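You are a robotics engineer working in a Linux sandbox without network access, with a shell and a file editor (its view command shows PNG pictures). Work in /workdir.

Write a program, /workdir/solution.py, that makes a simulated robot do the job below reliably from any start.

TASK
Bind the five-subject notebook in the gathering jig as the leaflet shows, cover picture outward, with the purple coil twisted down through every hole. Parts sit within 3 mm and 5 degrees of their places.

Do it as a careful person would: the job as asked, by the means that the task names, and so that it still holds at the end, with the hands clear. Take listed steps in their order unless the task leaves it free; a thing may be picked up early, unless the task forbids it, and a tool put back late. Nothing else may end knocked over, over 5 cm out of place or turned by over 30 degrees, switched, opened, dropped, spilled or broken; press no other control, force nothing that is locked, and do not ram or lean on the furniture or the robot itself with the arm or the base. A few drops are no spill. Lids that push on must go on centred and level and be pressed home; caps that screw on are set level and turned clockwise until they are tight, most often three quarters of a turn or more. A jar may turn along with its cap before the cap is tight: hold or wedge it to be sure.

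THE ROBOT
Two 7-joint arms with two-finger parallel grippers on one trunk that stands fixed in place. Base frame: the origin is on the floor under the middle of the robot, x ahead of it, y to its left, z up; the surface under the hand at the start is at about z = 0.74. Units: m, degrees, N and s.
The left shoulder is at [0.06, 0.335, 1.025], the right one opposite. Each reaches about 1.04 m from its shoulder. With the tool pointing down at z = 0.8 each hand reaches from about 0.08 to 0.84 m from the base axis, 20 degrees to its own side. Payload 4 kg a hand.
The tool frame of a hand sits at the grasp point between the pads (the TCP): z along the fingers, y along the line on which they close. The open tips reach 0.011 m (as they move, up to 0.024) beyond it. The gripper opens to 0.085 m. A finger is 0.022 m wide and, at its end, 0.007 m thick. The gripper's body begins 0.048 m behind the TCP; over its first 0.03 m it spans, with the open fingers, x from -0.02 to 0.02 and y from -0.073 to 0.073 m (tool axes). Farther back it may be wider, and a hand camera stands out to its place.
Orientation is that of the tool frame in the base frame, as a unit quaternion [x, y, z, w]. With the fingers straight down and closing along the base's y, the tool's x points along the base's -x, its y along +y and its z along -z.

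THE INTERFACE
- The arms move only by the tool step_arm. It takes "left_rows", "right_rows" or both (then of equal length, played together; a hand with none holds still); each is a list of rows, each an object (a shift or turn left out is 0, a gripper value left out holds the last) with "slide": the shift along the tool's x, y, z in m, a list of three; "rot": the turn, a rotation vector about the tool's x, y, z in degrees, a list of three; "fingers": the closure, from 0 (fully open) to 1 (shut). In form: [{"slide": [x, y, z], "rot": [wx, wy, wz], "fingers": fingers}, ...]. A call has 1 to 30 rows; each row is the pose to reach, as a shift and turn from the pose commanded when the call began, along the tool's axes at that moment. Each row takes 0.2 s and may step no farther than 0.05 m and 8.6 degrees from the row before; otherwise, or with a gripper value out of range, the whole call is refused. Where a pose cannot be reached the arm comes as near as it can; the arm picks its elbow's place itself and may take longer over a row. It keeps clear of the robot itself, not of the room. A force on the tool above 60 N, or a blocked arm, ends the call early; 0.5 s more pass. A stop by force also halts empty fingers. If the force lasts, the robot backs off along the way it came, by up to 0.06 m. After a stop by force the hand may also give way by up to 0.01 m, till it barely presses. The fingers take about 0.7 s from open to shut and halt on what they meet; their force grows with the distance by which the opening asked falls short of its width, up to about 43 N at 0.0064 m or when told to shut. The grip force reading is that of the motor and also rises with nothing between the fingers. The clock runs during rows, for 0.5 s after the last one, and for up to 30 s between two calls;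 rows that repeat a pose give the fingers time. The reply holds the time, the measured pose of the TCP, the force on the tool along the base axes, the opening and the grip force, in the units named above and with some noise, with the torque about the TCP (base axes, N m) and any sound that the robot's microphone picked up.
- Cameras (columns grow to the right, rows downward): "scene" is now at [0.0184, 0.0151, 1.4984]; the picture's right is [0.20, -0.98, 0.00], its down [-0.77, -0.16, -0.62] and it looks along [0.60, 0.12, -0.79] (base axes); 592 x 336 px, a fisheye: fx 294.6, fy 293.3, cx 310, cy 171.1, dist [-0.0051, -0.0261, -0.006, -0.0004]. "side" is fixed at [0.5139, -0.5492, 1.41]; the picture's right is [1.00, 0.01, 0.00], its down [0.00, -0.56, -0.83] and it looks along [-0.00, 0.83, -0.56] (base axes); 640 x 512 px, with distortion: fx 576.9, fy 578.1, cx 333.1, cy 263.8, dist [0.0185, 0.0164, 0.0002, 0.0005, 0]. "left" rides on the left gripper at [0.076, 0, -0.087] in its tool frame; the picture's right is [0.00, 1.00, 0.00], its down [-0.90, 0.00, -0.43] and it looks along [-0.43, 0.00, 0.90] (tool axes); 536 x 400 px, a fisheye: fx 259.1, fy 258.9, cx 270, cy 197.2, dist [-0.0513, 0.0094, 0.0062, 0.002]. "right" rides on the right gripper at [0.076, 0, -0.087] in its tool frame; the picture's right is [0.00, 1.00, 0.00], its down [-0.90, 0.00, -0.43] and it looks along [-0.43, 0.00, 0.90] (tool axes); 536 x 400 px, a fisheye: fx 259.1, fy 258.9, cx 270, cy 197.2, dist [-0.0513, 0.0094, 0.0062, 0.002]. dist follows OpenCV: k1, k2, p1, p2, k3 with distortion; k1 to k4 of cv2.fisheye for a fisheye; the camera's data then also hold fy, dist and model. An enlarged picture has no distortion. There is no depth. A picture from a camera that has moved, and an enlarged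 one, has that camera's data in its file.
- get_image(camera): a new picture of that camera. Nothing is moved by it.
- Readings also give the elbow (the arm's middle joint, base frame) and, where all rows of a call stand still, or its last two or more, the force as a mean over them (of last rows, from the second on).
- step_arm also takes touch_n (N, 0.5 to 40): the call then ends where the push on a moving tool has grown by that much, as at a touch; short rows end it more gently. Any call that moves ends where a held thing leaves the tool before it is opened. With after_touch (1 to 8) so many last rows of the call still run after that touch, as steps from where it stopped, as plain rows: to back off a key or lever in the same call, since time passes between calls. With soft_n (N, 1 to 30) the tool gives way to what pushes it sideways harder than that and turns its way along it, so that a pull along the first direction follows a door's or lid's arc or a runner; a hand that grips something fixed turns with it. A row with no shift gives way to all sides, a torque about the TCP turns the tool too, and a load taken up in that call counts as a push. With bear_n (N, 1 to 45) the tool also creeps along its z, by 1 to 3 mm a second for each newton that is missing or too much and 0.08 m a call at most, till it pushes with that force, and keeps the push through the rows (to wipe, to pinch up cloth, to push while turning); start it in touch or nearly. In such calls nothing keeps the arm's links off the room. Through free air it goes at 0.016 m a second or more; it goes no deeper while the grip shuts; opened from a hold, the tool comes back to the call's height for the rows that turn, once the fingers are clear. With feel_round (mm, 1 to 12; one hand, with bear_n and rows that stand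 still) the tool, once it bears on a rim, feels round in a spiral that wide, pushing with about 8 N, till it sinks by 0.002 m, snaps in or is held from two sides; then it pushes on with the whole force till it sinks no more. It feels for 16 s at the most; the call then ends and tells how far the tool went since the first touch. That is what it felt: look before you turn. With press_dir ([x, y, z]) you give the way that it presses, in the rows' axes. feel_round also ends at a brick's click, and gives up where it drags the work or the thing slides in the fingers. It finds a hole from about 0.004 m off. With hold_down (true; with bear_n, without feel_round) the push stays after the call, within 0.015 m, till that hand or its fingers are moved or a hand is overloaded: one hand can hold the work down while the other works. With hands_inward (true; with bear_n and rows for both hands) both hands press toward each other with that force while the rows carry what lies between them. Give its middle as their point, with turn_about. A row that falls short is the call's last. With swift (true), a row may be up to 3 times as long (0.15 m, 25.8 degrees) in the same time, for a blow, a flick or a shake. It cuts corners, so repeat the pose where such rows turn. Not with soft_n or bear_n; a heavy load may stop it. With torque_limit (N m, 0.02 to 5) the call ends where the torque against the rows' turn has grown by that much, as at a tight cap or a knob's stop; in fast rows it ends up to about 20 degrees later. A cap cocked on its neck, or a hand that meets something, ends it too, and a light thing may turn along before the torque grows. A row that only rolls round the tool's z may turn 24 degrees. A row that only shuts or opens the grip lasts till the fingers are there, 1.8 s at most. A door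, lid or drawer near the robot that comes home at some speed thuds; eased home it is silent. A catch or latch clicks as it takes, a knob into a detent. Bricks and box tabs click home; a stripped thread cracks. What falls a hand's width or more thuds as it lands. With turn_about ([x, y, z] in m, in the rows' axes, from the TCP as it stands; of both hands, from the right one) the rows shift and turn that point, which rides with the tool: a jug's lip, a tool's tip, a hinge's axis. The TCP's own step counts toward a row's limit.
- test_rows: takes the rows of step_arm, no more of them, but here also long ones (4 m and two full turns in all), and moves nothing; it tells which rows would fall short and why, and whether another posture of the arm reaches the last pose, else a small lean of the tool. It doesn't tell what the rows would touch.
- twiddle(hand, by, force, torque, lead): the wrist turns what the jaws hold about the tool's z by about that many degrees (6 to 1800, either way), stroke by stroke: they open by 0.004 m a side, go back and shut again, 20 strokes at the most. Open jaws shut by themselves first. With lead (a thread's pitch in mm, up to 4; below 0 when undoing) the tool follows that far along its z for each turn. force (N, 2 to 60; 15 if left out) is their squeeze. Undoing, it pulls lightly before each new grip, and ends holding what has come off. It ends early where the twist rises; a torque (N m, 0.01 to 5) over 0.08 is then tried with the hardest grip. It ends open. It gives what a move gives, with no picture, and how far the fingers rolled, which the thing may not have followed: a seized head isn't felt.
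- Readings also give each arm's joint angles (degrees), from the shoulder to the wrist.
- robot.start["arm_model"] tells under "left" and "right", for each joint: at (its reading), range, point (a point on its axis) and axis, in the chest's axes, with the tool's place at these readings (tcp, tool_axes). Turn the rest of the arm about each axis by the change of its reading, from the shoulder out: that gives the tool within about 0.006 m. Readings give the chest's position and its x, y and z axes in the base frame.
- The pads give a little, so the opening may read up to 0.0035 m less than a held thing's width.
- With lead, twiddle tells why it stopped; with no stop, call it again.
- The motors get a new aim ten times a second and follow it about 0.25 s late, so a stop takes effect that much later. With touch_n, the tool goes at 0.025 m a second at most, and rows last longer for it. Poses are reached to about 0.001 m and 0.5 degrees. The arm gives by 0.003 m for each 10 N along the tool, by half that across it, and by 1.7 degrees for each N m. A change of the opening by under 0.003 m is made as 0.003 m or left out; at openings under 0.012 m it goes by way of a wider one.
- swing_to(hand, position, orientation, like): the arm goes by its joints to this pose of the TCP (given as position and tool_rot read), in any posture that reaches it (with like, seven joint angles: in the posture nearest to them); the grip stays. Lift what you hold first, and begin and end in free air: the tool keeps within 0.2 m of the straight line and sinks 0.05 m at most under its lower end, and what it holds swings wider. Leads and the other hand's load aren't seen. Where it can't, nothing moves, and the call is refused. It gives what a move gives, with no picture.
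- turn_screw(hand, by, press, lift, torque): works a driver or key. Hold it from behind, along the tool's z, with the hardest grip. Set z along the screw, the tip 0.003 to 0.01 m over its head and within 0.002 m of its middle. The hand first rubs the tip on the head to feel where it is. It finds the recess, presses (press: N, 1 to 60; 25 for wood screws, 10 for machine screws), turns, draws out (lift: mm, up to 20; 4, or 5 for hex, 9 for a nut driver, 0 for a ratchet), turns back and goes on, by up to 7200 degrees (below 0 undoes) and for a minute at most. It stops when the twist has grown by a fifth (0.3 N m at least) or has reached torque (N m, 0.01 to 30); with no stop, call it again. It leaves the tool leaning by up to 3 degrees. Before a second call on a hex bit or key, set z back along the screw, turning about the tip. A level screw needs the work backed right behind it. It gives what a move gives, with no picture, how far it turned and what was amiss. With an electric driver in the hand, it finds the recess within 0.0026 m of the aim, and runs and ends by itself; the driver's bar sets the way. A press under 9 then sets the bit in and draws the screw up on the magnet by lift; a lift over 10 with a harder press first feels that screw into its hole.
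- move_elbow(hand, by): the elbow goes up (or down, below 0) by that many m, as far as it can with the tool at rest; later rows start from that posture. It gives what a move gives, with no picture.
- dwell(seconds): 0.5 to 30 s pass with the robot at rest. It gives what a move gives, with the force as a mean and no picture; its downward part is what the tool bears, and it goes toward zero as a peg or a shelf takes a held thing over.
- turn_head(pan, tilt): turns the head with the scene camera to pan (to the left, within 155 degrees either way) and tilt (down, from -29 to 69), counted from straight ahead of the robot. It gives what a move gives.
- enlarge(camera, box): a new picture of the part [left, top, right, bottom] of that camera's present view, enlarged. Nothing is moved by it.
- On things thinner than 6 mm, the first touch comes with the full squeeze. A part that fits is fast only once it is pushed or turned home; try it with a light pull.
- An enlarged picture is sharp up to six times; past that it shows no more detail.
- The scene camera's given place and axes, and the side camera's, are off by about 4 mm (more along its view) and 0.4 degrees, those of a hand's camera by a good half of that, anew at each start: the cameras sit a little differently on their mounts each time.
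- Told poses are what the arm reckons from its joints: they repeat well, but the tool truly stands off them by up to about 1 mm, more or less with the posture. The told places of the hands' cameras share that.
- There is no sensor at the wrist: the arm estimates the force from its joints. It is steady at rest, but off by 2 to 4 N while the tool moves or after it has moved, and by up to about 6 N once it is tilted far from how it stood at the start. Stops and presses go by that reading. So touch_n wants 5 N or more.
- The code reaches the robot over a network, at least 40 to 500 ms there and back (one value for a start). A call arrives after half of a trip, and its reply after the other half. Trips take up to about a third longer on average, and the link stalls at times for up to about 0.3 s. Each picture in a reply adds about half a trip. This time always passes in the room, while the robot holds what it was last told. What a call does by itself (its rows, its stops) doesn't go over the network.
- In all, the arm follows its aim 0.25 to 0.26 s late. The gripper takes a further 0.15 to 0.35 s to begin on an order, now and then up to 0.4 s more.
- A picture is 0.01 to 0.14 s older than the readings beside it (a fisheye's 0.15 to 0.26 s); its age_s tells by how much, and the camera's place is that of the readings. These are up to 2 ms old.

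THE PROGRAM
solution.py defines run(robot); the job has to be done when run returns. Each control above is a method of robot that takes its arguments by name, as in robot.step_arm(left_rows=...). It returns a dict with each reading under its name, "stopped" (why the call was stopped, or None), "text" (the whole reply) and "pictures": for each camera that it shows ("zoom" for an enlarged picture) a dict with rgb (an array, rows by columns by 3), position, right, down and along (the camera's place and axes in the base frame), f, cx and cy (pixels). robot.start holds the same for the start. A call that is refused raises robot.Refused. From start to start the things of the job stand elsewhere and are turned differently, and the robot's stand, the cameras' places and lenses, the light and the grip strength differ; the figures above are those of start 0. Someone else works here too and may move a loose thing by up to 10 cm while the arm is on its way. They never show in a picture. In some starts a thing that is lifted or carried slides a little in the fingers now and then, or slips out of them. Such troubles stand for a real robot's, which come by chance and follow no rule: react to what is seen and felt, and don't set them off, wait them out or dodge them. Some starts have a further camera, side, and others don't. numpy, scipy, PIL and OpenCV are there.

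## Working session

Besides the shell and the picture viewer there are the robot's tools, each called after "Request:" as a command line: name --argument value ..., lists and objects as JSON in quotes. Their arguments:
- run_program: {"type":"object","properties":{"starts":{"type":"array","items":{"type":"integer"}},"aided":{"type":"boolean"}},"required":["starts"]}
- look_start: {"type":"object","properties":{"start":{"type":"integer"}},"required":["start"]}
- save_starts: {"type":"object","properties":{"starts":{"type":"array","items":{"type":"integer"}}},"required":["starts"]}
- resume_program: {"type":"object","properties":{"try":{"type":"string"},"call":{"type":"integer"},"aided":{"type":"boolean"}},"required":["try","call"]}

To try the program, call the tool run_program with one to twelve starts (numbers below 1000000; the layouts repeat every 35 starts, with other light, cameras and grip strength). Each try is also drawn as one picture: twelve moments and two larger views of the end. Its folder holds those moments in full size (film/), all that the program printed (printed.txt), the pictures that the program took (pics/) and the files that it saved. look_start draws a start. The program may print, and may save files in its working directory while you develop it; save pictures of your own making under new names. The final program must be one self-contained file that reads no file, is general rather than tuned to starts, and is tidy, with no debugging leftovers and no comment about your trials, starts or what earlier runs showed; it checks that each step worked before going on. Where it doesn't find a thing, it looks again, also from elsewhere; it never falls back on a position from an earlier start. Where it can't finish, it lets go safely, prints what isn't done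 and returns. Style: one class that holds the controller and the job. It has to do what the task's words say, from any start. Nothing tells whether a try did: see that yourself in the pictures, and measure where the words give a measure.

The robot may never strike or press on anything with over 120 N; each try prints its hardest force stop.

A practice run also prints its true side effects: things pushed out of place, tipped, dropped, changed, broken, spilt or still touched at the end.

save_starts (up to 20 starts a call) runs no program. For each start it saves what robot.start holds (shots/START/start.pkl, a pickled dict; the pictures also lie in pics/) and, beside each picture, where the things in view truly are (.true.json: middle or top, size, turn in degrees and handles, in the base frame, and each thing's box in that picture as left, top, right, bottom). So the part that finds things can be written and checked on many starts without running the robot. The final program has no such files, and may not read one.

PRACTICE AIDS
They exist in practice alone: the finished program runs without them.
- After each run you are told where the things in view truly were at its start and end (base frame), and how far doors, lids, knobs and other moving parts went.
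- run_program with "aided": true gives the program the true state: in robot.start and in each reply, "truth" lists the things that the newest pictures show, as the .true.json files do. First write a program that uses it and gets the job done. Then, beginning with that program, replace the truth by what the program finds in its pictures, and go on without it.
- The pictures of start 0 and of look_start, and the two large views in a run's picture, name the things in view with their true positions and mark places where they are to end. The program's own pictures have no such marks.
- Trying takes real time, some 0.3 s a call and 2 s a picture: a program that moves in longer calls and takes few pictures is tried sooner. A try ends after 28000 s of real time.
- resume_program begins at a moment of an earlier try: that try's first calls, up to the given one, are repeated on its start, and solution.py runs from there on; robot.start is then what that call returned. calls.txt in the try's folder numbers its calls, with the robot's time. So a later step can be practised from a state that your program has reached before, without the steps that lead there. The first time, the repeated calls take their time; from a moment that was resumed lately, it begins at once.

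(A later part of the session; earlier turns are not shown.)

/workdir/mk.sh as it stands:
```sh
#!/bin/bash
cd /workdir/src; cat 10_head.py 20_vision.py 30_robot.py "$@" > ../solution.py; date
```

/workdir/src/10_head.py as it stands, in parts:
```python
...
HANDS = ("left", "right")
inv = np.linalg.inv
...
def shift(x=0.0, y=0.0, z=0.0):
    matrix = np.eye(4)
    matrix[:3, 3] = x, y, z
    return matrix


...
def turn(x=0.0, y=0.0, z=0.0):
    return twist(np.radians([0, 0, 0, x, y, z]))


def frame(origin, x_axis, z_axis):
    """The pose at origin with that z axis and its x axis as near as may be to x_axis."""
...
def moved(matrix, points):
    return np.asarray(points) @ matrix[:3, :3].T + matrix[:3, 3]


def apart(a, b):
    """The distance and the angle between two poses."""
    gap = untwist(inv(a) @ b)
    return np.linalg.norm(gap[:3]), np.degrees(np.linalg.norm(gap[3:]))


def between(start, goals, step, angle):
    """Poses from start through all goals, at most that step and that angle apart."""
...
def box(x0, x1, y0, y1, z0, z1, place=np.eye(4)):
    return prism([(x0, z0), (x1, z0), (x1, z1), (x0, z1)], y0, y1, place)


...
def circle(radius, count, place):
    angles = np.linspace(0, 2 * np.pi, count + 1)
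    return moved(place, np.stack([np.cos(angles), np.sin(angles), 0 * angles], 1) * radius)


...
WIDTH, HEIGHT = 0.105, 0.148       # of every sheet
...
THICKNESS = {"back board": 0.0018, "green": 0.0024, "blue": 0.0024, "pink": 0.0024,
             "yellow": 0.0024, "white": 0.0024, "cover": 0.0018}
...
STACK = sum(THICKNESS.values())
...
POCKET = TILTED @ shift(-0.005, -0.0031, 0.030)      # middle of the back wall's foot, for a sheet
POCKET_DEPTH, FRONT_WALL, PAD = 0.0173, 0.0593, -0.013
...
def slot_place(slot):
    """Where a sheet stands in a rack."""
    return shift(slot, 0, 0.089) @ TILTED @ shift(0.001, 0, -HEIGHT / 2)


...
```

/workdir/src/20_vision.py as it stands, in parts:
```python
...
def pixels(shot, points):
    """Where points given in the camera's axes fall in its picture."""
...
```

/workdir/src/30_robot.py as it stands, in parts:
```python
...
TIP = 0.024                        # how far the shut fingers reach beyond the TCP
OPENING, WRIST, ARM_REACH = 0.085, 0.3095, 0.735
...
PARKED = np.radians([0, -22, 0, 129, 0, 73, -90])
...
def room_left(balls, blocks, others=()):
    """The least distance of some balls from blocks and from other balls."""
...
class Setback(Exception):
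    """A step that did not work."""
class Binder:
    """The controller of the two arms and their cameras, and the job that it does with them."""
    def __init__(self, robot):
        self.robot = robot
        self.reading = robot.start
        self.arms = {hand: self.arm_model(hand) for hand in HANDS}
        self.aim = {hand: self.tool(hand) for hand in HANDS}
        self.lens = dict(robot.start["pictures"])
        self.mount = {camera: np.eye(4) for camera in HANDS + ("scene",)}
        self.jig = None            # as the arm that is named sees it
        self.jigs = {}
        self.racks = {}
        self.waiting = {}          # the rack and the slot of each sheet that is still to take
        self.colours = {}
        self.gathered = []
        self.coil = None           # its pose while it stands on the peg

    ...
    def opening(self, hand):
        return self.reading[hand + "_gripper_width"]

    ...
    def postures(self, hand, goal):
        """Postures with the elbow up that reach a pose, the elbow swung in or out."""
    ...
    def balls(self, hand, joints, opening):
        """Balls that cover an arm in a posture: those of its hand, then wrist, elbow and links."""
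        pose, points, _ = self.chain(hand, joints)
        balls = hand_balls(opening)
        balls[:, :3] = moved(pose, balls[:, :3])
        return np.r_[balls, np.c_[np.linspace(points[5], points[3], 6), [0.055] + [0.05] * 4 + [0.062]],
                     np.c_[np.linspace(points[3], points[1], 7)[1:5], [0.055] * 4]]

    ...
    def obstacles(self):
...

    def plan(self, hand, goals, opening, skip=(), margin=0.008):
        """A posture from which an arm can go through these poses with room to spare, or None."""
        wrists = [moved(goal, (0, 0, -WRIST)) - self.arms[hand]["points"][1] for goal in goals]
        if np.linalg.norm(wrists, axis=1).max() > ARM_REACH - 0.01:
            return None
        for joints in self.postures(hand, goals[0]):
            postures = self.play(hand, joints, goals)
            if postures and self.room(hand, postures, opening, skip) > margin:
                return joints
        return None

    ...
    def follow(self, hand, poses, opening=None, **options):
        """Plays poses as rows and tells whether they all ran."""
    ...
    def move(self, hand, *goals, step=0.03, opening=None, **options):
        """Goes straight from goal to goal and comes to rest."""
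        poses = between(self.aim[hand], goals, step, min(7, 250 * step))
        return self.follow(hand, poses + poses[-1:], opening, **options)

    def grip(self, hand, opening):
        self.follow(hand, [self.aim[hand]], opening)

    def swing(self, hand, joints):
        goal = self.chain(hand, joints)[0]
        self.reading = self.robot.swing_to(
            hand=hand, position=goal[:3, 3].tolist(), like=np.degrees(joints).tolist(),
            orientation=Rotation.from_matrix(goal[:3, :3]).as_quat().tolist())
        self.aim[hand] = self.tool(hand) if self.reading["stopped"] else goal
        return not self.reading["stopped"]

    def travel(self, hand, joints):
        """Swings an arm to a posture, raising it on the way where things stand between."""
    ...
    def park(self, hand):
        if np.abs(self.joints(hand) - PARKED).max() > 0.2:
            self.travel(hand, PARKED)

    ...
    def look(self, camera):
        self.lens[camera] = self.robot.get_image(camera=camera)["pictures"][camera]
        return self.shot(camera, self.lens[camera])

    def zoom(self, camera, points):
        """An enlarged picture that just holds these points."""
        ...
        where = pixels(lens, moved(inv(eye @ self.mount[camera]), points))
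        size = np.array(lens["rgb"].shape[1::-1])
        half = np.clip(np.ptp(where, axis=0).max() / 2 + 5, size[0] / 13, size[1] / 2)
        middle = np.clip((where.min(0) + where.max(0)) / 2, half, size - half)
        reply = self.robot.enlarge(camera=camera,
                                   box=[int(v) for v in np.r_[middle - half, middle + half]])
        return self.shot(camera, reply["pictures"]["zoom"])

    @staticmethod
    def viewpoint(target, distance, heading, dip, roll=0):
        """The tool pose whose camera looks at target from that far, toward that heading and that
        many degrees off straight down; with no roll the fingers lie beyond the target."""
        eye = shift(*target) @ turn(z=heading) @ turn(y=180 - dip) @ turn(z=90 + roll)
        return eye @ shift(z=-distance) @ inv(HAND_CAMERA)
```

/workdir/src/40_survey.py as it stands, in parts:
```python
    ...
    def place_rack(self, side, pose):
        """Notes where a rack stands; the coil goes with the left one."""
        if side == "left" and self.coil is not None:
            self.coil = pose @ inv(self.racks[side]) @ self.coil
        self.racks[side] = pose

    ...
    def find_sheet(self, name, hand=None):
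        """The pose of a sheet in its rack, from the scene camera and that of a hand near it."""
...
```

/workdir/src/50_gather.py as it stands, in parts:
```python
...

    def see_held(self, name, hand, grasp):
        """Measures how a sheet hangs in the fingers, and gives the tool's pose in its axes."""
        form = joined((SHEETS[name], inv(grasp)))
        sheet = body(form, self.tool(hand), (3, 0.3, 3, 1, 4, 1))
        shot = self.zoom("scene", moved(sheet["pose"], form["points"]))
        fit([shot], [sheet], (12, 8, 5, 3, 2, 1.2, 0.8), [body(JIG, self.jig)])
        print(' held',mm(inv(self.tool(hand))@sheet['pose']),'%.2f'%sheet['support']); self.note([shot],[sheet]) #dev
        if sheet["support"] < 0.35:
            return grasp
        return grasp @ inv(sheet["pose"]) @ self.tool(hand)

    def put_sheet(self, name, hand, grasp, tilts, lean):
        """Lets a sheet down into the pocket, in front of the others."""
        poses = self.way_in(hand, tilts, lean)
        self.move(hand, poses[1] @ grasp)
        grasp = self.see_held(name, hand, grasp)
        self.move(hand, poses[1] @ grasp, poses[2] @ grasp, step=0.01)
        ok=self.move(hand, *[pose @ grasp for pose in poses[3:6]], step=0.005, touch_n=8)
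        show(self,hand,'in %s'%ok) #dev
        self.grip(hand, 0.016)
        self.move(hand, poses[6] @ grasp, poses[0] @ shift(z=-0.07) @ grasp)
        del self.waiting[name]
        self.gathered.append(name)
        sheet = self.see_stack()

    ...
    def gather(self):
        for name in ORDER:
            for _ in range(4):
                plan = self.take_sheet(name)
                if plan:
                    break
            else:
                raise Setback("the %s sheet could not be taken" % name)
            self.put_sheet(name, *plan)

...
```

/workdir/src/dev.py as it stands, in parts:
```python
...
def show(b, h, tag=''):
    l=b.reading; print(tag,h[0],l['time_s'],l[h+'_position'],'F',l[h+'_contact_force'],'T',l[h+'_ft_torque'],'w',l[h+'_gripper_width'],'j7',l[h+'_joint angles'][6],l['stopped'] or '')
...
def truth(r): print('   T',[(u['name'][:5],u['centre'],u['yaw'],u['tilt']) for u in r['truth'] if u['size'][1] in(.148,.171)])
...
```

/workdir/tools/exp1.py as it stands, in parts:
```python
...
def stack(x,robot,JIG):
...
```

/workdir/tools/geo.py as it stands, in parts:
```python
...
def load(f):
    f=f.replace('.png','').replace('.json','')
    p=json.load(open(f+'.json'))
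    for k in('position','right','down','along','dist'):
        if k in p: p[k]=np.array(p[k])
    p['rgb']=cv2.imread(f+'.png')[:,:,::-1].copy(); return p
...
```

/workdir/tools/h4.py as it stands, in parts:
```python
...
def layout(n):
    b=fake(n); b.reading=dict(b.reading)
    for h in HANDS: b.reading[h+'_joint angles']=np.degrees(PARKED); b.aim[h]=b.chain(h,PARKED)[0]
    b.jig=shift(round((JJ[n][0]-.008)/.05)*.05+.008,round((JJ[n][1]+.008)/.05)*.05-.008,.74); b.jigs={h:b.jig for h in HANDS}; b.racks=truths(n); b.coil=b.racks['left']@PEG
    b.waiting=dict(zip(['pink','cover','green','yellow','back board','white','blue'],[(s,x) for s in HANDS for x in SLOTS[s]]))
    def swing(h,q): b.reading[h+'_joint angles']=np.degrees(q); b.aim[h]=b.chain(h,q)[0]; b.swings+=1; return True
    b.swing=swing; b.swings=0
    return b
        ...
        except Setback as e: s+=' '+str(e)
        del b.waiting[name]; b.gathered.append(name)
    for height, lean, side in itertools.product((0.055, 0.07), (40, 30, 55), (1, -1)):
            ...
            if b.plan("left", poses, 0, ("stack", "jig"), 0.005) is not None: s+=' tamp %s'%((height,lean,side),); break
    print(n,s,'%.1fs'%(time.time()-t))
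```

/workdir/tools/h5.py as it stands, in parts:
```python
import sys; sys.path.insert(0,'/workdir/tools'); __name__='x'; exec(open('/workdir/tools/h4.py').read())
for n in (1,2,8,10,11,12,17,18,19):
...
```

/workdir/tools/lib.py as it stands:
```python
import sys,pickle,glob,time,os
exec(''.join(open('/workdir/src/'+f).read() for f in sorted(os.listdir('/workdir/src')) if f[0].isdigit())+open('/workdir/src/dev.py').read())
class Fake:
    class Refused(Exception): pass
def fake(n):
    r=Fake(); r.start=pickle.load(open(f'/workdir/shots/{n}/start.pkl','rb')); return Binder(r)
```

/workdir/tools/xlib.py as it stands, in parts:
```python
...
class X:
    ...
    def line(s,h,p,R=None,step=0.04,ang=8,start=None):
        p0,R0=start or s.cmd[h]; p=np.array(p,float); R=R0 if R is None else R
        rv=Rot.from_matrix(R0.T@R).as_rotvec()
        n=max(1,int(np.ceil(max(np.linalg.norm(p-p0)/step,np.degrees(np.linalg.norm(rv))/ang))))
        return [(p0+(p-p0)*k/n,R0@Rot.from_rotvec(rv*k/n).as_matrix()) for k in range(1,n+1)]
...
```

Request:
run_program --starts '[7]'

```text
start 7: the program ran to its end; ended at 13 s after 3 calls; force stops 0; side effects: none; picture: runs/025_start7/film.png
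truly, at the start (base frame, m): back board middle [0.483, -0.037, 0.829], turned -89.0 degrees; punched section middle [0.69, 0.301, 0.829], turned -102.0 degrees; punched section middle [0.607, -0.035, 0.829], turned -89.0 degrees; punched section middle [0.569, 0.327, 0.829], turned -102.0 degrees; punched section middle [0.421, -0.037, 0.829], turned -89.0 degrees; punched section middle [0.545, -0.036, 0.829], turned -89.0 degrees; front cover middle [0.63, 0.314, 0.829], turned -102.0 degrees; short binding coil middle [0.495, 0.342, 0.837], turned -102.0 degrees; collating rack middle [0.504, -0.036, 0.77], turned -89.0 degrees; sample board middle [0.463, -0.228, 0.755], turned -90.0 degrees; sample board middle [0.619, -0.228, 0.755], turned -91.0 degrees; collating rack middle [0.59, 0.322, 0.78], turned -102.0 degrees; sample board middle [0.463, -0.31, 0.755], turned -90.0 degrees; drying rack middle [0.541, -0.31, 0.747], turned -90.0 degrees; sample board middle [0.619, -0.31, 0.755], turned -89.0 degrees; sample board middle [0.463, -0.392, 0.755], turned -91.0 degrees
truly, at the end (base frame, m): back board middle [0.483, -0.037, 0.829], turned -89.0 degrees; punched section middle [0.69, 0.301, 0.829], turned -102.0 degrees; punched section middle [0.607, -0.035, 0.829], turned -89.0 degrees; punched section middle [0.569, 0.327, 0.829], turned -102.0 degrees; punched section middle [0.421, -0.037, 0.829], turned -89.0 degrees; punched section middle [0.545, -0.036, 0.829], turned -89.0 degrees; front cover middle [0.63, 0.314, 0.829], turned -102.0 degrees; short binding coil middle [0.495, 0.342, 0.837], turned -102.0 degrees; sample board middle [0.463, -0.31, 0.755], turned -90.0 degrees; sample board middle [0.463, -0.392, 0.755], turned -91.0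 degrees; collating rack middle [0.59, 0.322, 0.78], turned -102.0 degrees; sample board middle [0.463, -0.228, 0.755], turned -90.0 degrees; back cover middle [0.433, -0.52, 0.774], turned 180.0 degrees; cover rest middle [0.433, -0.52, 0.747], turned -90.0 degrees; drying rack middle [0.541, -0.31, 0.747], turned -90.0 degrees
3668.1 [-0.0524 -0.3253  1.4439]
```

View /workdir/runs/025_start7/o.png

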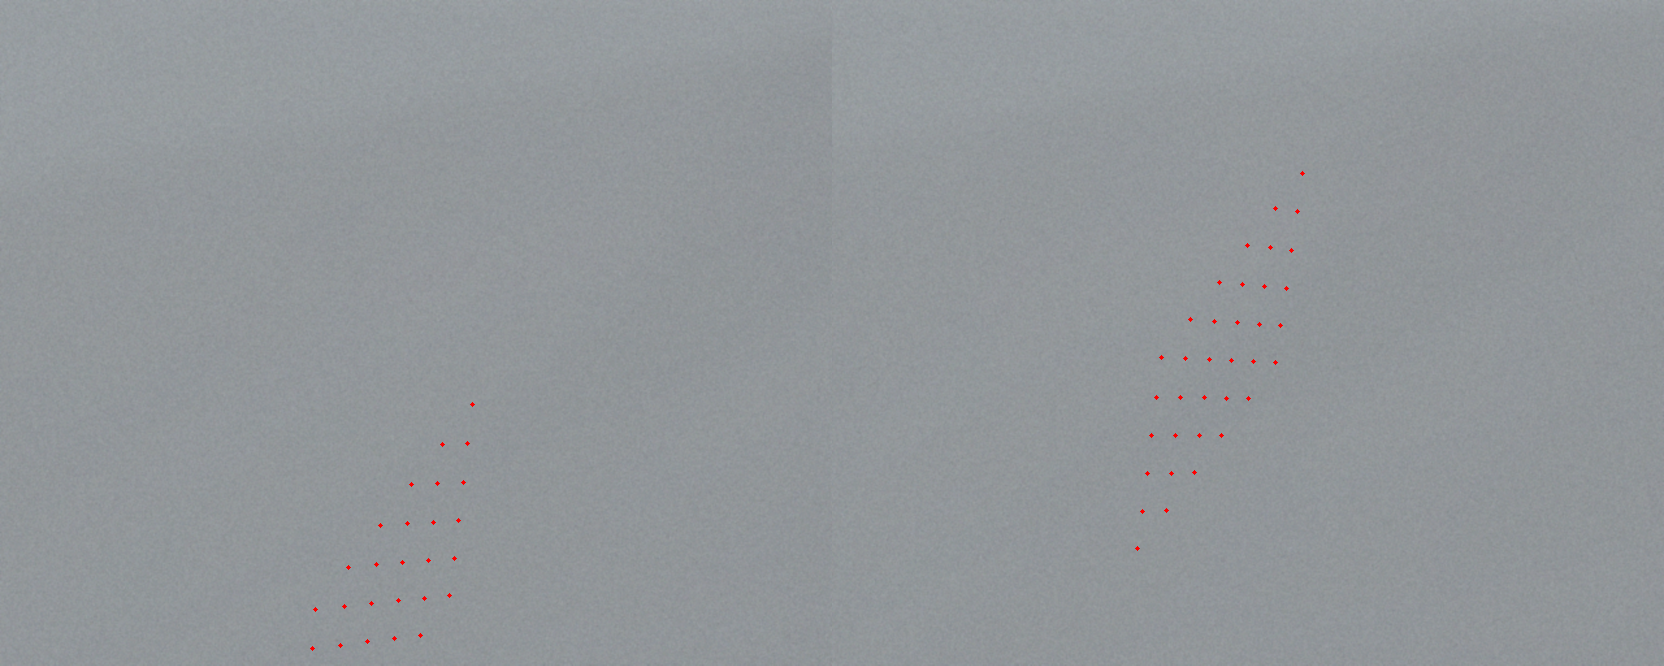

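```bash
cd /workdir; cat > src/y2.py <<'EOF'
def run(robot):
    b=Binder(robot); b.swing('right',PARKED)
    R=shift(.504,-.036,.74)@turn(z=1); out=[]; ims=[]
    for sl in(-.083,-.021):
        M=b.viewpoint(moved(R,(sl-.013,-.06,.025)),.24,91,55,180); q=b.postures('right',M)[0]; print(M[:3,3],(b.balls('right',q,.085)@[0,0,1,-1]).min())
        if (b.balls('right',q,.085)@[0,0,1,-1]).min()<.79: continue
        if not out: M0=shift(z=.15)@M; b.swing('right',b.postures('right',M0)[0])
        b.move('right',M)
        s=b.zoom('right',moved(R,box(sl-.035,sl+.015,-.06,-.06,0,.06))); out.append(s)
        im=cv2.resize(s['rgb'][:,:,::-1],None,fx=1.3,fy=1.3,interpolation=cv2.INTER_CUBIC); im=(255*(im/255.)**.6).astype(np.uint8)
        for x in np.arange(-.03,.021,.01):
            for z in np.arange(.012,.063,.01):
                u,v=pixels(s,moved(inv(s['eye'])@R,(sl-.013+x,-.06,z)))*1.3; cv2.circle(im,(int(u),int(v)),2,(0,0,255),-1)
        ims.append(im[::-1,::-1])
    cv2.imwrite('o.png',np.concatenate(ims,1))
EOF
./mk.sh dev.py y2.py
```

```text
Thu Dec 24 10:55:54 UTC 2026
```

Request:
run_program --starts '[7]' --aided true

```text
start 7: the program crashed; ended at 12 s after 1 calls; force stops 0; side effects: none; picture: runs/026_start7/film.png
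truly, at the start (base frame, m): back board middle [0.483, -0.037, 0.829], turned -89.0 degrees; punched section middle [0.69, 0.301, 0.829], turned -102.0 degrees; punched section middle [0.607, -0.035, 0.829], turned -89.0 degrees; punched section middle [0.569, 0.327, 0.829], turned -102.0 degrees; punched section middle [0.421, -0.037, 0.829], turned -89.0 degrees; punched section middle [0.545, -0.036, 0.829], turned -89.0 degrees; front cover middle [0.63, 0.314, 0.829], turned -102.0 degrees; short binding coil middle [0.495, 0.342, 0.837], turned -102.0 degrees; collating rack middle [0.504, -0.036, 0.77], turned -89.0 degrees; sample board middle [0.463, -0.228, 0.755], turned -90.0 degrees; sample board middle [0.619, -0.228, 0.755], turned -91.0 degrees; collating rack middle [0.59, 0.322, 0.78], turned -102.0 degrees; sample board middle [0.463, -0.31, 0.755], turned -90.0 degrees; drying rack middle [0.541, -0.31, 0.747], turned -90.0 degrees; sample board middle [0.619, -0.31, 0.755], turned -89.0 degrees; sample board middle [0.463, -0.392, 0.755], turned -91.0 degrees
truly, at the end (base frame, m): back board middle [0.483, -0.037, 0.829], turned -89.0 degrees; punched section middle [0.69, 0.301, 0.829], turned -102.0 degrees; punched section middle [0.607, -0.035, 0.829], turned -89.0 degrees; punched section middle [0.569, 0.327, 0.829], turned -102.0 degrees; punched section middle [0.421, -0.037, 0.829], turned -89.0 degrees; punched section middle [0.545, -0.036, 0.829], turned -89.0 degrees; front cover middle [0.63, 0.314, 0.829], turned -102.0 degrees; short binding coil middle [0.495, 0.342, 0.837], turned -102.0 degrees; sample board middle [0.463, -0.31, 0.755], turned -90.0 degrees; sample board middle [0.463, -0.392, 0.755], turned -91.0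 degrees; collating rack middle [0.59, 0.322, 0.78], turned -102.0 degrees; sample board middle [0.463, -0.228, 0.755], turned -90.0 degrees; back cover middle [0.433, -0.52, 0.774], turned 180.0 degrees; cover rest middle [0.433, -0.52, 0.747], turned -90.0 degrees; drying rack middle [0.541, -0.31, 0.747], turned -90.0 degrees
[ 0.4112 -0.2209  0.8134] 0.7617286201240694
[ 0.4732 -0.2198  0.8134] 0.7617286201240697
Traceback (most recent call last):
  File "solution.py", line 807, in run
    cv2.imwrite('o.png',np.concatenate(ims,1))
                        ~~~~~~~~~~~~~~^^^^^^^
ValueError: need at least one array to concatenate
```

View /workdir/runs/026_start7/o.png

```text
The path /workdir/runs/026_start7/o.png does not exist. Please provide a valid path.
```

```bash
cd /workdir; sed -i 's/,.24,91,55,180)/,.27,91,42,180)/' src/y2.py; ./mk.sh dev.py y2.py; python3 - <<'EOF'
exec(open('/workdir/tools/lib.py').read()); b=fake(7)
R=shift(.504,-.036,.74)@turn(z=1)
M=b.viewpoint(moved(R,(-.096,-.06,.025)),.27,91,42,180); q=b.postures('right',M)[0]; print(M[:3,3],(b.balls('right',q,.085)@[0,0,1,-1]).min())
EOF
```

```text
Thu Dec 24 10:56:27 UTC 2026
[ 0.4113 -0.2269  0.8622] 0.8353306694331082
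```

Request:
run_program --starts '[7]' --aided true

```text
start 7: the program ran to its end; ended at 29 s after 6 calls; force stops 0; side effects: none; picture: runs/027_start7/film.png
truly, at the start (base frame, m): back board middle [0.483, -0.037, 0.829], turned -89.0 degrees; punched section middle [0.69, 0.301, 0.829], turned -102.0 degrees; punched section middle [0.607, -0.035, 0.829], turned -89.0 degrees; punched section middle [0.569, 0.327, 0.829], turned -102.0 degrees; punched section middle [0.421, -0.037, 0.829], turned -89.0 degrees; punched section middle [0.545, -0.036, 0.829], turned -89.0 degrees; front cover middle [0.63, 0.314, 0.829], turned -102.0 degrees; short binding coil middle [0.495, 0.342, 0.837], turned -102.0 degrees; collating rack middle [0.504, -0.036, 0.77], turned -89.0 degrees; sample board middle [0.463, -0.228, 0.755], turned -90.0 degrees; sample board middle [0.619, -0.228, 0.755], turned -91.0 degrees; collating rack middle [0.59, 0.322, 0.78], turned -102.0 degrees; sample board middle [0.463, -0.31, 0.755], turned -90.0 degrees; drying rack middle [0.541, -0.31, 0.747], turned -90.0 degrees; sample board middle [0.619, -0.31, 0.755], turned -89.0 degrees; sample board middle [0.463, -0.392, 0.755], turned -91.0 degrees
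truly, at the end (base frame, m): back board middle [0.483, -0.037, 0.829], turned -89.0 degrees; punched section middle [0.69, 0.301, 0.829], turned -102.0 degrees; punched section middle [0.607, -0.035, 0.829], turned -89.0 degrees; punched section middle [0.569, 0.327, 0.829], turned -102.0 degrees; punched section middle [0.421, -0.037, 0.829], turned -89.0 degrees; punched section middle [0.545, -0.036, 0.829], turned -89.0 degrees; front cover middle [0.63, 0.314, 0.829], turned -102.0 degrees; short binding coil middle [0.495, 0.342, 0.837], turned -102.0 degrees; sample board middle [0.463, -0.228, 0.755], turned -90.0 degrees; sample board middle [0.463, -0.31, 0.755], turned -90.0 degrees; drying rack middle [0.541, -0.31, 0.747], turned -90.0 degrees; sample board middle [0.619, -0.228, 0.755], turned -91.0 degrees; sample board middle [0.463, -0.392, 0.755], turned -91.0 degrees; sample board middle [0.619, -0.31, 0.755], turned -89.0 degrees; collating rack middle [0.504, -0.036, 0.77], turned -89.0 degrees; sample board middle [0.619, -0.392, 0.755], turned -91.0 degrees
[ 0.4113 -0.2269  0.8622] 0.8353306694331082
[ 0.4733 -0.2259  0.8622] 0.8353306694331095
```

View /workdir/runs/027_start7/o.png

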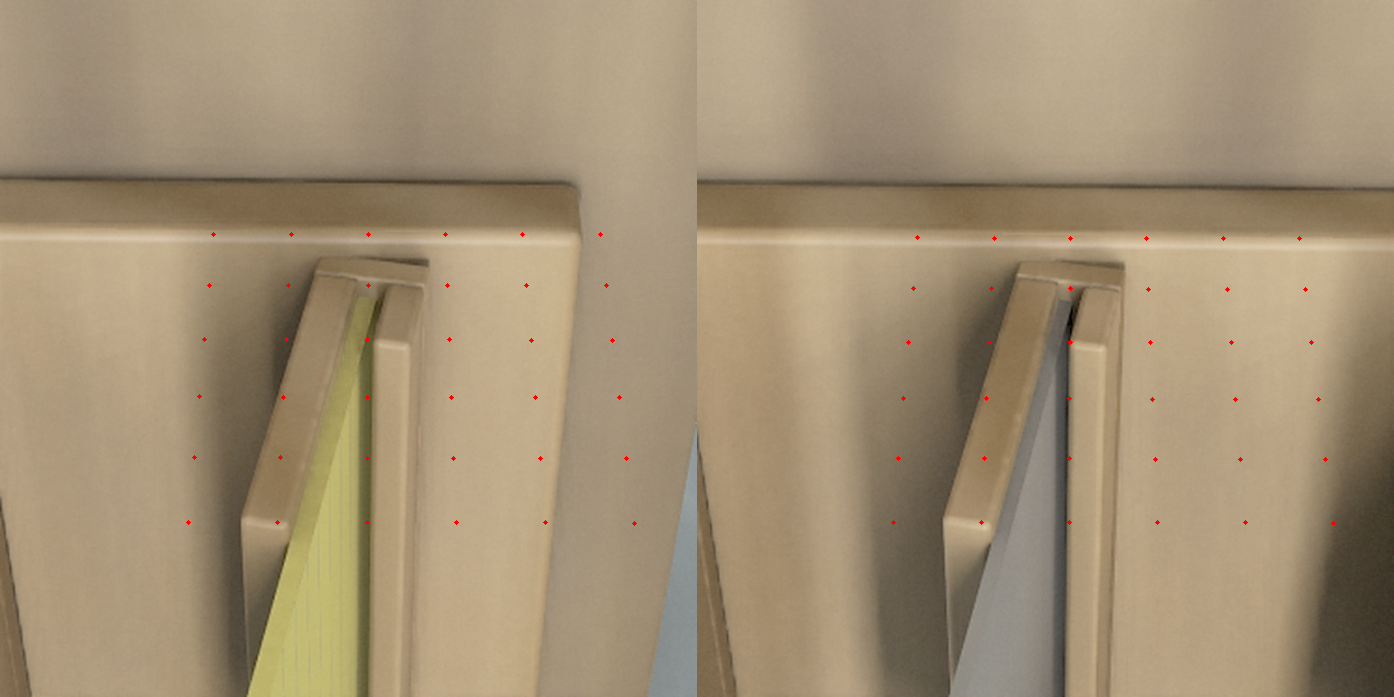

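```bash
cd /workdir; python3 - <<'EOF'
p='src/30_robot.py'; s=open(p).read()
s=s.replace('''    def plan(self, hand, goals, opening, skip=(), margin=0.008):''','''    def plan(self, hand, goals, opening, skip=(), margin=0.008, reach=ARM_REACH - 0.006):''')
s=s.replace("max() > ARM_REACH - 0.01:","max() > reach:")
s=s.replace('''        self.colours = {}
''','''        self.colours = {}
        self.drawn = dict.fromkeys(HANDS, 0)
''')
open(p,'w').write(s)
p='src/50_gather.py'; s=open(p).read()
a=s.index("    @staticmethod\n    def way_out"); b=s.index("    def see_held")
s=s[:a]+'''    @staticmethod
    def way_out(place, tilt):
        """The poses that a sheet would have in the hand: twice above the rack, then where it is
        gripped, and on its way up. Tilting it forward spares the arm some reach."""
        gripped = place @ turn(y=-min(tilt / 5, 6))
        above = [gripped @ shift(x, 0, HEIGHT + z) @ turn(y=-tilt * share) @ shift(z=-HEIGHT)
                 for x, z, share in ((-0.02, 0.09, 0.5), (0, 0.03, 0.25))]
        return above + [gripped, gripped @ shift(z=0.018) @ turn(y=-tilt / 8),
                        gripped @ shift(0.001, 0, 0.06) @ turn(y=-tilt / 4),
                        place @ shift(-0.02, 0, 0.185) @ turn(y=-tilt)]

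    def way_in(self, name, hand, tilt, lean):
        """The poses of a sheet from high above the pocket, down the face of the stack and over to
        the fence, then those of the hand's retreat. It is let go where the rear finger still
        clears the stack."""
        face = -sum(THICKNESS[other] for other in self.gathered) - 0.0007
        play = POCKET_DEPTH + face - THICKNESS[name]
        low = 0.015 + 0.011 * abs(np.sin(np.radians(lean)))
        most = (tilt - 10) / 4

        def tilt_at(z):
            return min(most, 0.7 * np.degrees(np.arctan2(play, FRONT_WALL - 0.008 - z)))

        return [self.jigs[hand] @ POCKET @ shift(x, y, z) @ turn(y=-angle) for x, y, z, angle in (
            (-0.04, 0.003, 0.175, tilt), (face - 0.003, 0.003, 0.085, most + 3),
            (face, 0.002, 0.066, most), (face, 0.002, 0.04, tilt_at(0.04)),
            (face, 0.002, low, tilt_at(low)), (face, -0.0005, low, tilt_at(low)),
            (face, 0, low + 0.03, tilt_at(low) + 2), (-0.03, 0, low + 0.09, tilt))]

    def plan_sheet(self, name, place):
        """Chooses the hand, its posture, its grasp and the tilt with which a sheet is carried, and
        the lean of that grasp in the sheet's plane; None where it is out of reach."""
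        leans = (0, 5, 10, 15, 22, 30, 45, 60, -15, -30, -45, -60)
        options = sorted(itertools.product(HANDS, leans, (1, -1), (15, 30, 45)),
                         key=lambda option: abs(option[1]) + option[3])
        for reach, (hand, lean, camera_side, tilt) in itertools.product((0.715, 0.729), options):
            grasp = (shift(-THICKNESS[name] / 2, 0, HEIGHT - 0.012) @ turn(x=-lean)
                     @ frame((0, 0, TIP), (0, camera_side, 0), (0, 0, -1)))
            if lean * camera_side < 20:
                poses = self.way_out(place, tilt) + self.way_in(name, hand, tilt, lean)
                joints = self.plan(hand, [pose @ grasp for pose in poses], 0.044, (name, "stack"),
                                   reach=reach)
                if joints is not None:
                    print('plan',name,hand,lean,camera_side,tilt,np.degrees(joints).round()) #dev
                    return hand, joints, grasp, tilt, lean
        return None

    def grip_sheet(self, name, place, hand, joints, grasp, tilt):
        """Grips a sheet by its top edge, looking at it twice on the way down. Returns where it
        stood, or None where it has to be tried anew."""
        self.park(HANDS[hand == "left"])
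        self.travel(hand, joints)
        self.grip(hand, 0.044)
        above = self.aim[hand]
        for step, options in ((1, {}), (2, {"step": 0.005, "touch_n": 8})):
            earlier, place = place, self.find_sheet(name, hand)
            distance, angle = apart(earlier, place)
            if distance > 0.008 or angle > 5 or not self.move(
                    hand, self.way_out(place, tilt)[step] @ grasp, **options):
                break
        else:
            self.grip(hand, 0)
            show(self,hand,'shut') #dev
            if 0.001 < self.opening(hand) < 0.004:
                return place
            self.grip(hand, 0.044)
        show(self,hand,'missed') #dev
        self.move(hand, above)
        return None

    def draw_rack(self, side):
        """Draws a rack a little nearer by the foremost of its sheets."""
        name = min((name for name in self.waiting if self.waiting[name][0] == side),
                   key=self.waiting.get)
        place = self.find_sheet(name)
        plan = self.plan_sheet(name, place)
        if plan is None or self.drawn[side] > 0.03:
            raise Setback("the %s rack is out of reach" % side)
        hand, joints, grasp, tilt, _ = plan
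        place = self.grip_sheet(name, place, hand, joints, grasp, tilt)
        if place is not None:
            pull = shift(*(-0.02 * self.racks[side][:3, 0]))
            poses = [pull @ pose @ grasp for pose in self.way_out(place, tilt)]
            self.move(hand, poses[2], step=0.003, touch_n=12)
            self.drawn[side] += 0.02
            self.place_rack(side, pull @ self.racks[side])
            self.grip(hand, 0.044)
            self.move(hand, poses[1], poses[0])

    def take_sheet(self, name):
        """Lifts a sheet out of its rack and carries it over the jig. Returns the hand, the grasp,
        the tilt and the lean, or None where it has to be tried anew."""
        place = self.find_sheet(name)
        plan = self.plan_sheet(name, place)
        if plan is None:
            return self.draw_rack(self.waiting[name][0])
        hand, joints, grasp, tilt, lean = plan
        place = self.grip_sheet(name, place, hand, joints, grasp, tilt)
        if place is None:
            return None
        poses = [pose @ grasp for pose in
                 self.way_out(place, tilt)[2:] + self.way_in(name, hand, tilt, lean)[:2]]
        rows = (between(poses[0], poses[1:2], 0.006, 7) + between(poses[1], poses[2:3], 0.015, 7)
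                + between(poses[2], poses[3:], 0.03, 7) + poses[-1:])
        if self.follow(hand, rows) and self.opening(hand) > 0.001:
            return hand, grasp, tilt, lean
        show(self,hand,'LOST'); print(self.reading['text'][:300]); self.truth(); self.note([self.zoom('scene',box(.4,.8,-.15,.52,.74,.9)),self.look(hand)],[]) #dev
        self.grip(hand, 0.044)
        self.move(hand, shift(z=max(0, 1.0 - self.aim[hand][2, 3])) @ self.aim[hand])
        return None

'''+s[b:]
s=s.replace('''    def put_sheet(self, name, hand, grasp, tilts, lean):''','''    def put_sheet(self, name, hand, grasp, tilt, lean):''')
s=s.replace('''        poses = self.way_in(hand, tilts, lean)
        self.move(hand, poses[1] @ grasp)
''','''        poses = self.way_in(name, hand, tilt, lean)
''')
s=s.replace("poses[0] @ shift(z=-0.07) @ grasp)","poses[7] @ grasp)").replace("for _ in range(4):\n                plan","for _ in range(7):\n                plan")
open(p,'w').write(s)
p='tools/h4.py'; s=open(p).read()
a=s.index("        try:"); b=s.index("        del b.waiting")
s=s[:a]+'''        for k in range(3):
            with contextlib.redirect_stdout(io.StringIO()): P=b.plan_sheet(name,b.racks[side]@slot_place(slot))
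            if P: break
            b.place_rack(side,b.racks[side]@shift(-.02)); s+=' PULL'
        if P:
            h,q,g,ti,le=P; b.swings=0; b.travel(h,q); s+=' %s%d/%d'%(h[0],le,ti)+'*'*(b.swings-1); b.swing(h,PARKED)
'''+s[b:]
s=s.replace('''    print(n,s,''','''    else: s+=' notamp'
    print(n,s,''')
open(p,'w').write(s)
EOF
python3 tools/h4.py
```

```text
0  l0/15 l0/15 l45/15 l0/15 l0/15 l10/15 l0/15 notamp 3.7s
1  l30/15 PULL PULL PULL PULL PULL PULL l5/30 l0/30 l0/30 l0/30 notamp 25.7s
2  l45/15 PULL PULL PULL r-45/15 r-45/30 l10/30 r-45/30 r-45/30 notamp 21.5s
3  l10/15 l0/15 r-45/15 l0/15 l0/15 l22/15 l0/15 notamp 0.7s
4  l30/15 l0/15 r-45/15 l0/15 l10/15 r-30/30 l0/15 notamp 3.5s
5  l0/15 PULL l-15/15 l10/15 l0/15 l0/15 l0/15 l0/15 notamp 5.4s
6  l0/15 l0/15 l30/15 l0/15 l0/15 l15/15 l0/15 notamp 0.7s
7  l0/15 l0/15 l10/15 l0/15 l0/15 l0/15 l0/15 notamp 0.7s
8  l0/15 PULL PULL l5/15 l22/15 l0/15 l0/15 l10/15 l0/15 notamp 11.4s
9  l0/15 l0/15 l22/15 l0/15 l0/15 l10/15 l0/15 notamp 0.7s
10  l5/15 PULL PULL l0/15 l30/15 l0/15 l0/15 l15/15 l0/15 notamp 6.9s
11  l30/15 PULL PULL PULL l22/15 r-60/15 l0/30 l5/30 l0/30 notamp 10.2s
12  l30/15 PULL PULL PULL r-45/15 r-45/30 l10/30 l45/30 r-45/30 notamp 8.8s
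13  l0/15 l0/15 l10/15 l0/15 l0/15 l0/15 l0/15 notamp 0.7s
14  l0/15 l0/15 r-30/15 l0/15 l0/15 l15/30 l0/15 notamp 1.0s
15  l5/15 l0/15 l22/15 l0/15 l0/15 l10/15 l0/15 notamp 0.7s
16  l0/15 l0/15 l15/15 l0/15 l0/15 l0/15 l0/15 notamp 0.7s
17  l30/15 PULL PULL PULL PULL l45/15 r-60/15 l0/30 l0/30 l0/30 notamp 21.7s
18  l30/15 PULL PULL PULL l45/15 r-45/30 l10/30 l30/30 l0/30 notamp 25.2s
19  l15/15 PULL PULL l0/15 l45/15 l0/15 l10/15 l15/30 l0/15 notamp 7.2s
```

```bash
cd /workdir; cat > tools/h5.py <<'EOF'
import sys; __name__='x'; exec(open('/workdir/tools/h4.py').read())
def why(b,hand,goals,opening,skip):
    d=[np.linalg.norm(moved(g,(0,0,-WRIST))-b.arms[hand]['points'][1]) for g in goals]; out='d %.3f@%d'%(max(d),np.argmax(d))
    if max(d)>.734: return out
    qs=b.postures(hand,goals[0]); out+=' nq%d'%len(qs)
    for q in qs[:3]:
        P=b.play(hand,q,goals)
        if not P: out+=' noplay'; continue
        r=sorted((round(room_left(b.balls(hand,p,opening)[6*(k in skip):],bl),3),k,i) for k,bl in b.obstacles().items() for i,p in enumerate(P)); out+=' %s'%(r[0],)
    return out
if len(sys.argv)<2:
  for n in (5,1,17,18,2):
    b=layout(n); del b.waiting['back board']; b.gathered=['back board']; name='green'
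    side,slot=b.waiting[name]; place=b.racks[side]@slot_place(slot)
    for lean,cs,tilt in((0,1,30),(0,-1,45),(5,-1,45),(-15,1,45)):
        grasp=(shift(-THICKNESS[name] / 2, 0, HEIGHT - 0.012) @ turn(x=-lean)@ frame((0, 0, TIP), (0, cs, 0), (0, 0, -1)))
        print(n,lean,cs,tilt,why(b,'left',[p@grasp for p in b.way_out(place,tilt)+b.way_in(name,'left',tilt,lean)],.044,(name,'stack')))
  b=layout(6); b.waiting={}
  for side in(1,-1):
    tool = turn(x=-40) @ frame((0, 0.007, TIP), (side, 0, 0), (0, 0, -1))
    print(why(b,'left',[b.jigs["left"] @ POCKET @ shift(-STACK / 2, WIDTH / 2 + gap, .055 + up) @ tool for gap, up in ((0.04, 0.11), (0.025, 0), (0.002, 0), (-0.0025, 0))],0,('stack','jig')))
EOF
python3 tools/h5.py
```

```text
5 0 1 30 d 0.715@2 nq5 (np.float64(0.007), 'cover', 4) (np.float64(0.007), 'cover', 4) (np.float64(0.007), 'cover', 4)
5 0 -1 45 d 0.715@2 nq5 (np.float64(0.007), 'cover', 5) (np.float64(0.007), 'cover', 5) (np.float64(0.007), 'cover', 5)
5 5 -1 45 d 0.717@2 nq5 (np.float64(0.007), 'cover', 5) (np.float64(0.007), 'cover', 5) (np.float64(0.007), 'cover', 5)
5 -15 1 45 d 0.711@2 nq5 (np.float64(0.007), 'cover', 5) (np.float64(0.007), 'cover', 5) (np.float64(0.007), 'cover', 5)
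1 0 1 30 d 0.719@2 nq5 (np.float64(-0.011), 'wall', 4) (np.float64(-0.011), 'wall', 4) (np.float64(-0.011), 'wall', 4)
1 0 -1 45 d 0.719@2 nq5 (np.float64(0.007), 'cover', 5) (np.float64(0.007), 'cover', 5) (np.float64(0.007), 'cover', 5)
1 5 -1 45 d 0.710@2 nq5 (np.float64(-0.007), 'wall', 5) (np.float64(-0.007), 'wall', 5) (np.float64(-0.007), 'wall', 5)
1 -15 1 45 d 0.749@2
17 0 1 30 d 0.719@8 nq5 (np.float64(0.007), 'cover', 4) (np.float64(0.007), 'cover', 4) (np.float64(0.007), 'cover', 4)
17 0 -1 45 d 0.704@2 nq5 (np.float64(0.007), 'cover', 5) (np.float64(0.007), 'cover', 5) (np.float64(0.007), 'cover', 5)
17 5 -1 45 d 0.712@2 nq5 (np.float64(0.002), 'wall', 12) (np.float64(0.002), 'wall', 12) (np.float64(0.002), 'wall', 12)
17 -15 1 45 d 0.711@8 nq5 (np.float64(0.007), 'cover', 5) (np.float64(0.007), 'cover', 5) (np.float64(0.007), 'cover', 5)
18 0 1 30 d 0.733@8 nq5 (np.float64(-0.015), 'wall', 4) (np.float64(-0.015), 'wall', 4) noplay
18 0 -1 45 d 0.709@2 nq5 (np.float64(0.007), 'cover', 5) (np.float64(0.007), 'cover', 5) (np.float64(0.007), 'cover', 5)
18 5 -1 45 d 0.708@2 nq5 (np.float64(-0.002), 'wall', 5) (np.float64(-0.002), 'wall', 5) (np.float64(-0.002), 'wall', 5)
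18 -15 1 45 d 0.730@8 nq5 (np.float64(0.007), 'cover', 5) (np.float64(0.007), 'cover', 5) (np.float64(0.007), 'cover', 5)
2 0 1 30 d 0.731@8 nq5 (np.float64(0.007), 'cover', 4) (np.float64(0.007), 'cover', 4) noplay
2 0 -1 45 d 0.705@8 nq5 (np.float64(0.007), 'cover', 5) (np.float64(0.007), 'cover', 5) (np.float64(0.007), 'cover', 5)
2 5 -1 45 d 0.706@2 nq5 (np.float64(0.007), 'cover', 5) (np.float64(0.007), 'cover', 5) (np.float64(0.007), 'cover', 5)
2 -15 1 45 d 0.729@8 nq5 (np.float64(0.007), 'cover', 5) (np.float64(0.007), 'cover', 5) (np.float64(0.007), 'cover', 5)
d 0.608@0 nq5 (np.float64(-0.019), 'wall', 0) (np.float64(-0.019), 'wall', 0) (np.float64(-0.048), 'wall', 4)
d 0.608@0 nq5 (np.float64(-0.019), 'wall', 0) (np.float64(-0.019), 'wall', 0) (np.float64(-0.048), 'wall', 4)
```

```bash
cd /workdir; f=$(ls runs/*/hand.pkl); echo $f; python3 - <<EOF
exec(open('/workdir/tools/lib.py').read())
D=pickle.load(open('$f','rb')); ims=[]
for s in (D[0],D[4]):
    k=2.2; im=cv2.resize(s['rgb'][:,:,::-1],None,fx=k,fy=k,interpolation=cv2.INTER_CUBIC); im=(255*(im/255.)**.55).astype(np.uint8)
    E=inv(s['eye'])@s['tool']; ax=0 if abs(E[2,0])<abs(E[2,1]) else 1
    for ang,c in((30,(0,0,255)),(40,(0,255,0))):
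      for sg in(1,-1):
        P=np.zeros((2,3)); P[:,2]=TIP-np.array([0,.1]); P[:,ax]=sg*((.007 if ax else .011)+np.array([0,.1])*np.tan(np.radians(ang)))
        u=(pixels(s,moved(E,P))*k).astype(int); cv2.line(im,tuple(u[0].tolist()),tuple(u[1].tolist()),c,1)
    u,v=(pixels(s,moved(E,(0,0,-.03)))*k).astype(int); im=np.pad(im,((300,300),(300,300),(0,0))); ims.append(im[v:v+600,u:u+600])
cv2.imwrite('v/a.png',np.concatenate(ims,1))
EOF
```

```text
runs/014_start6/hand.pkl
```

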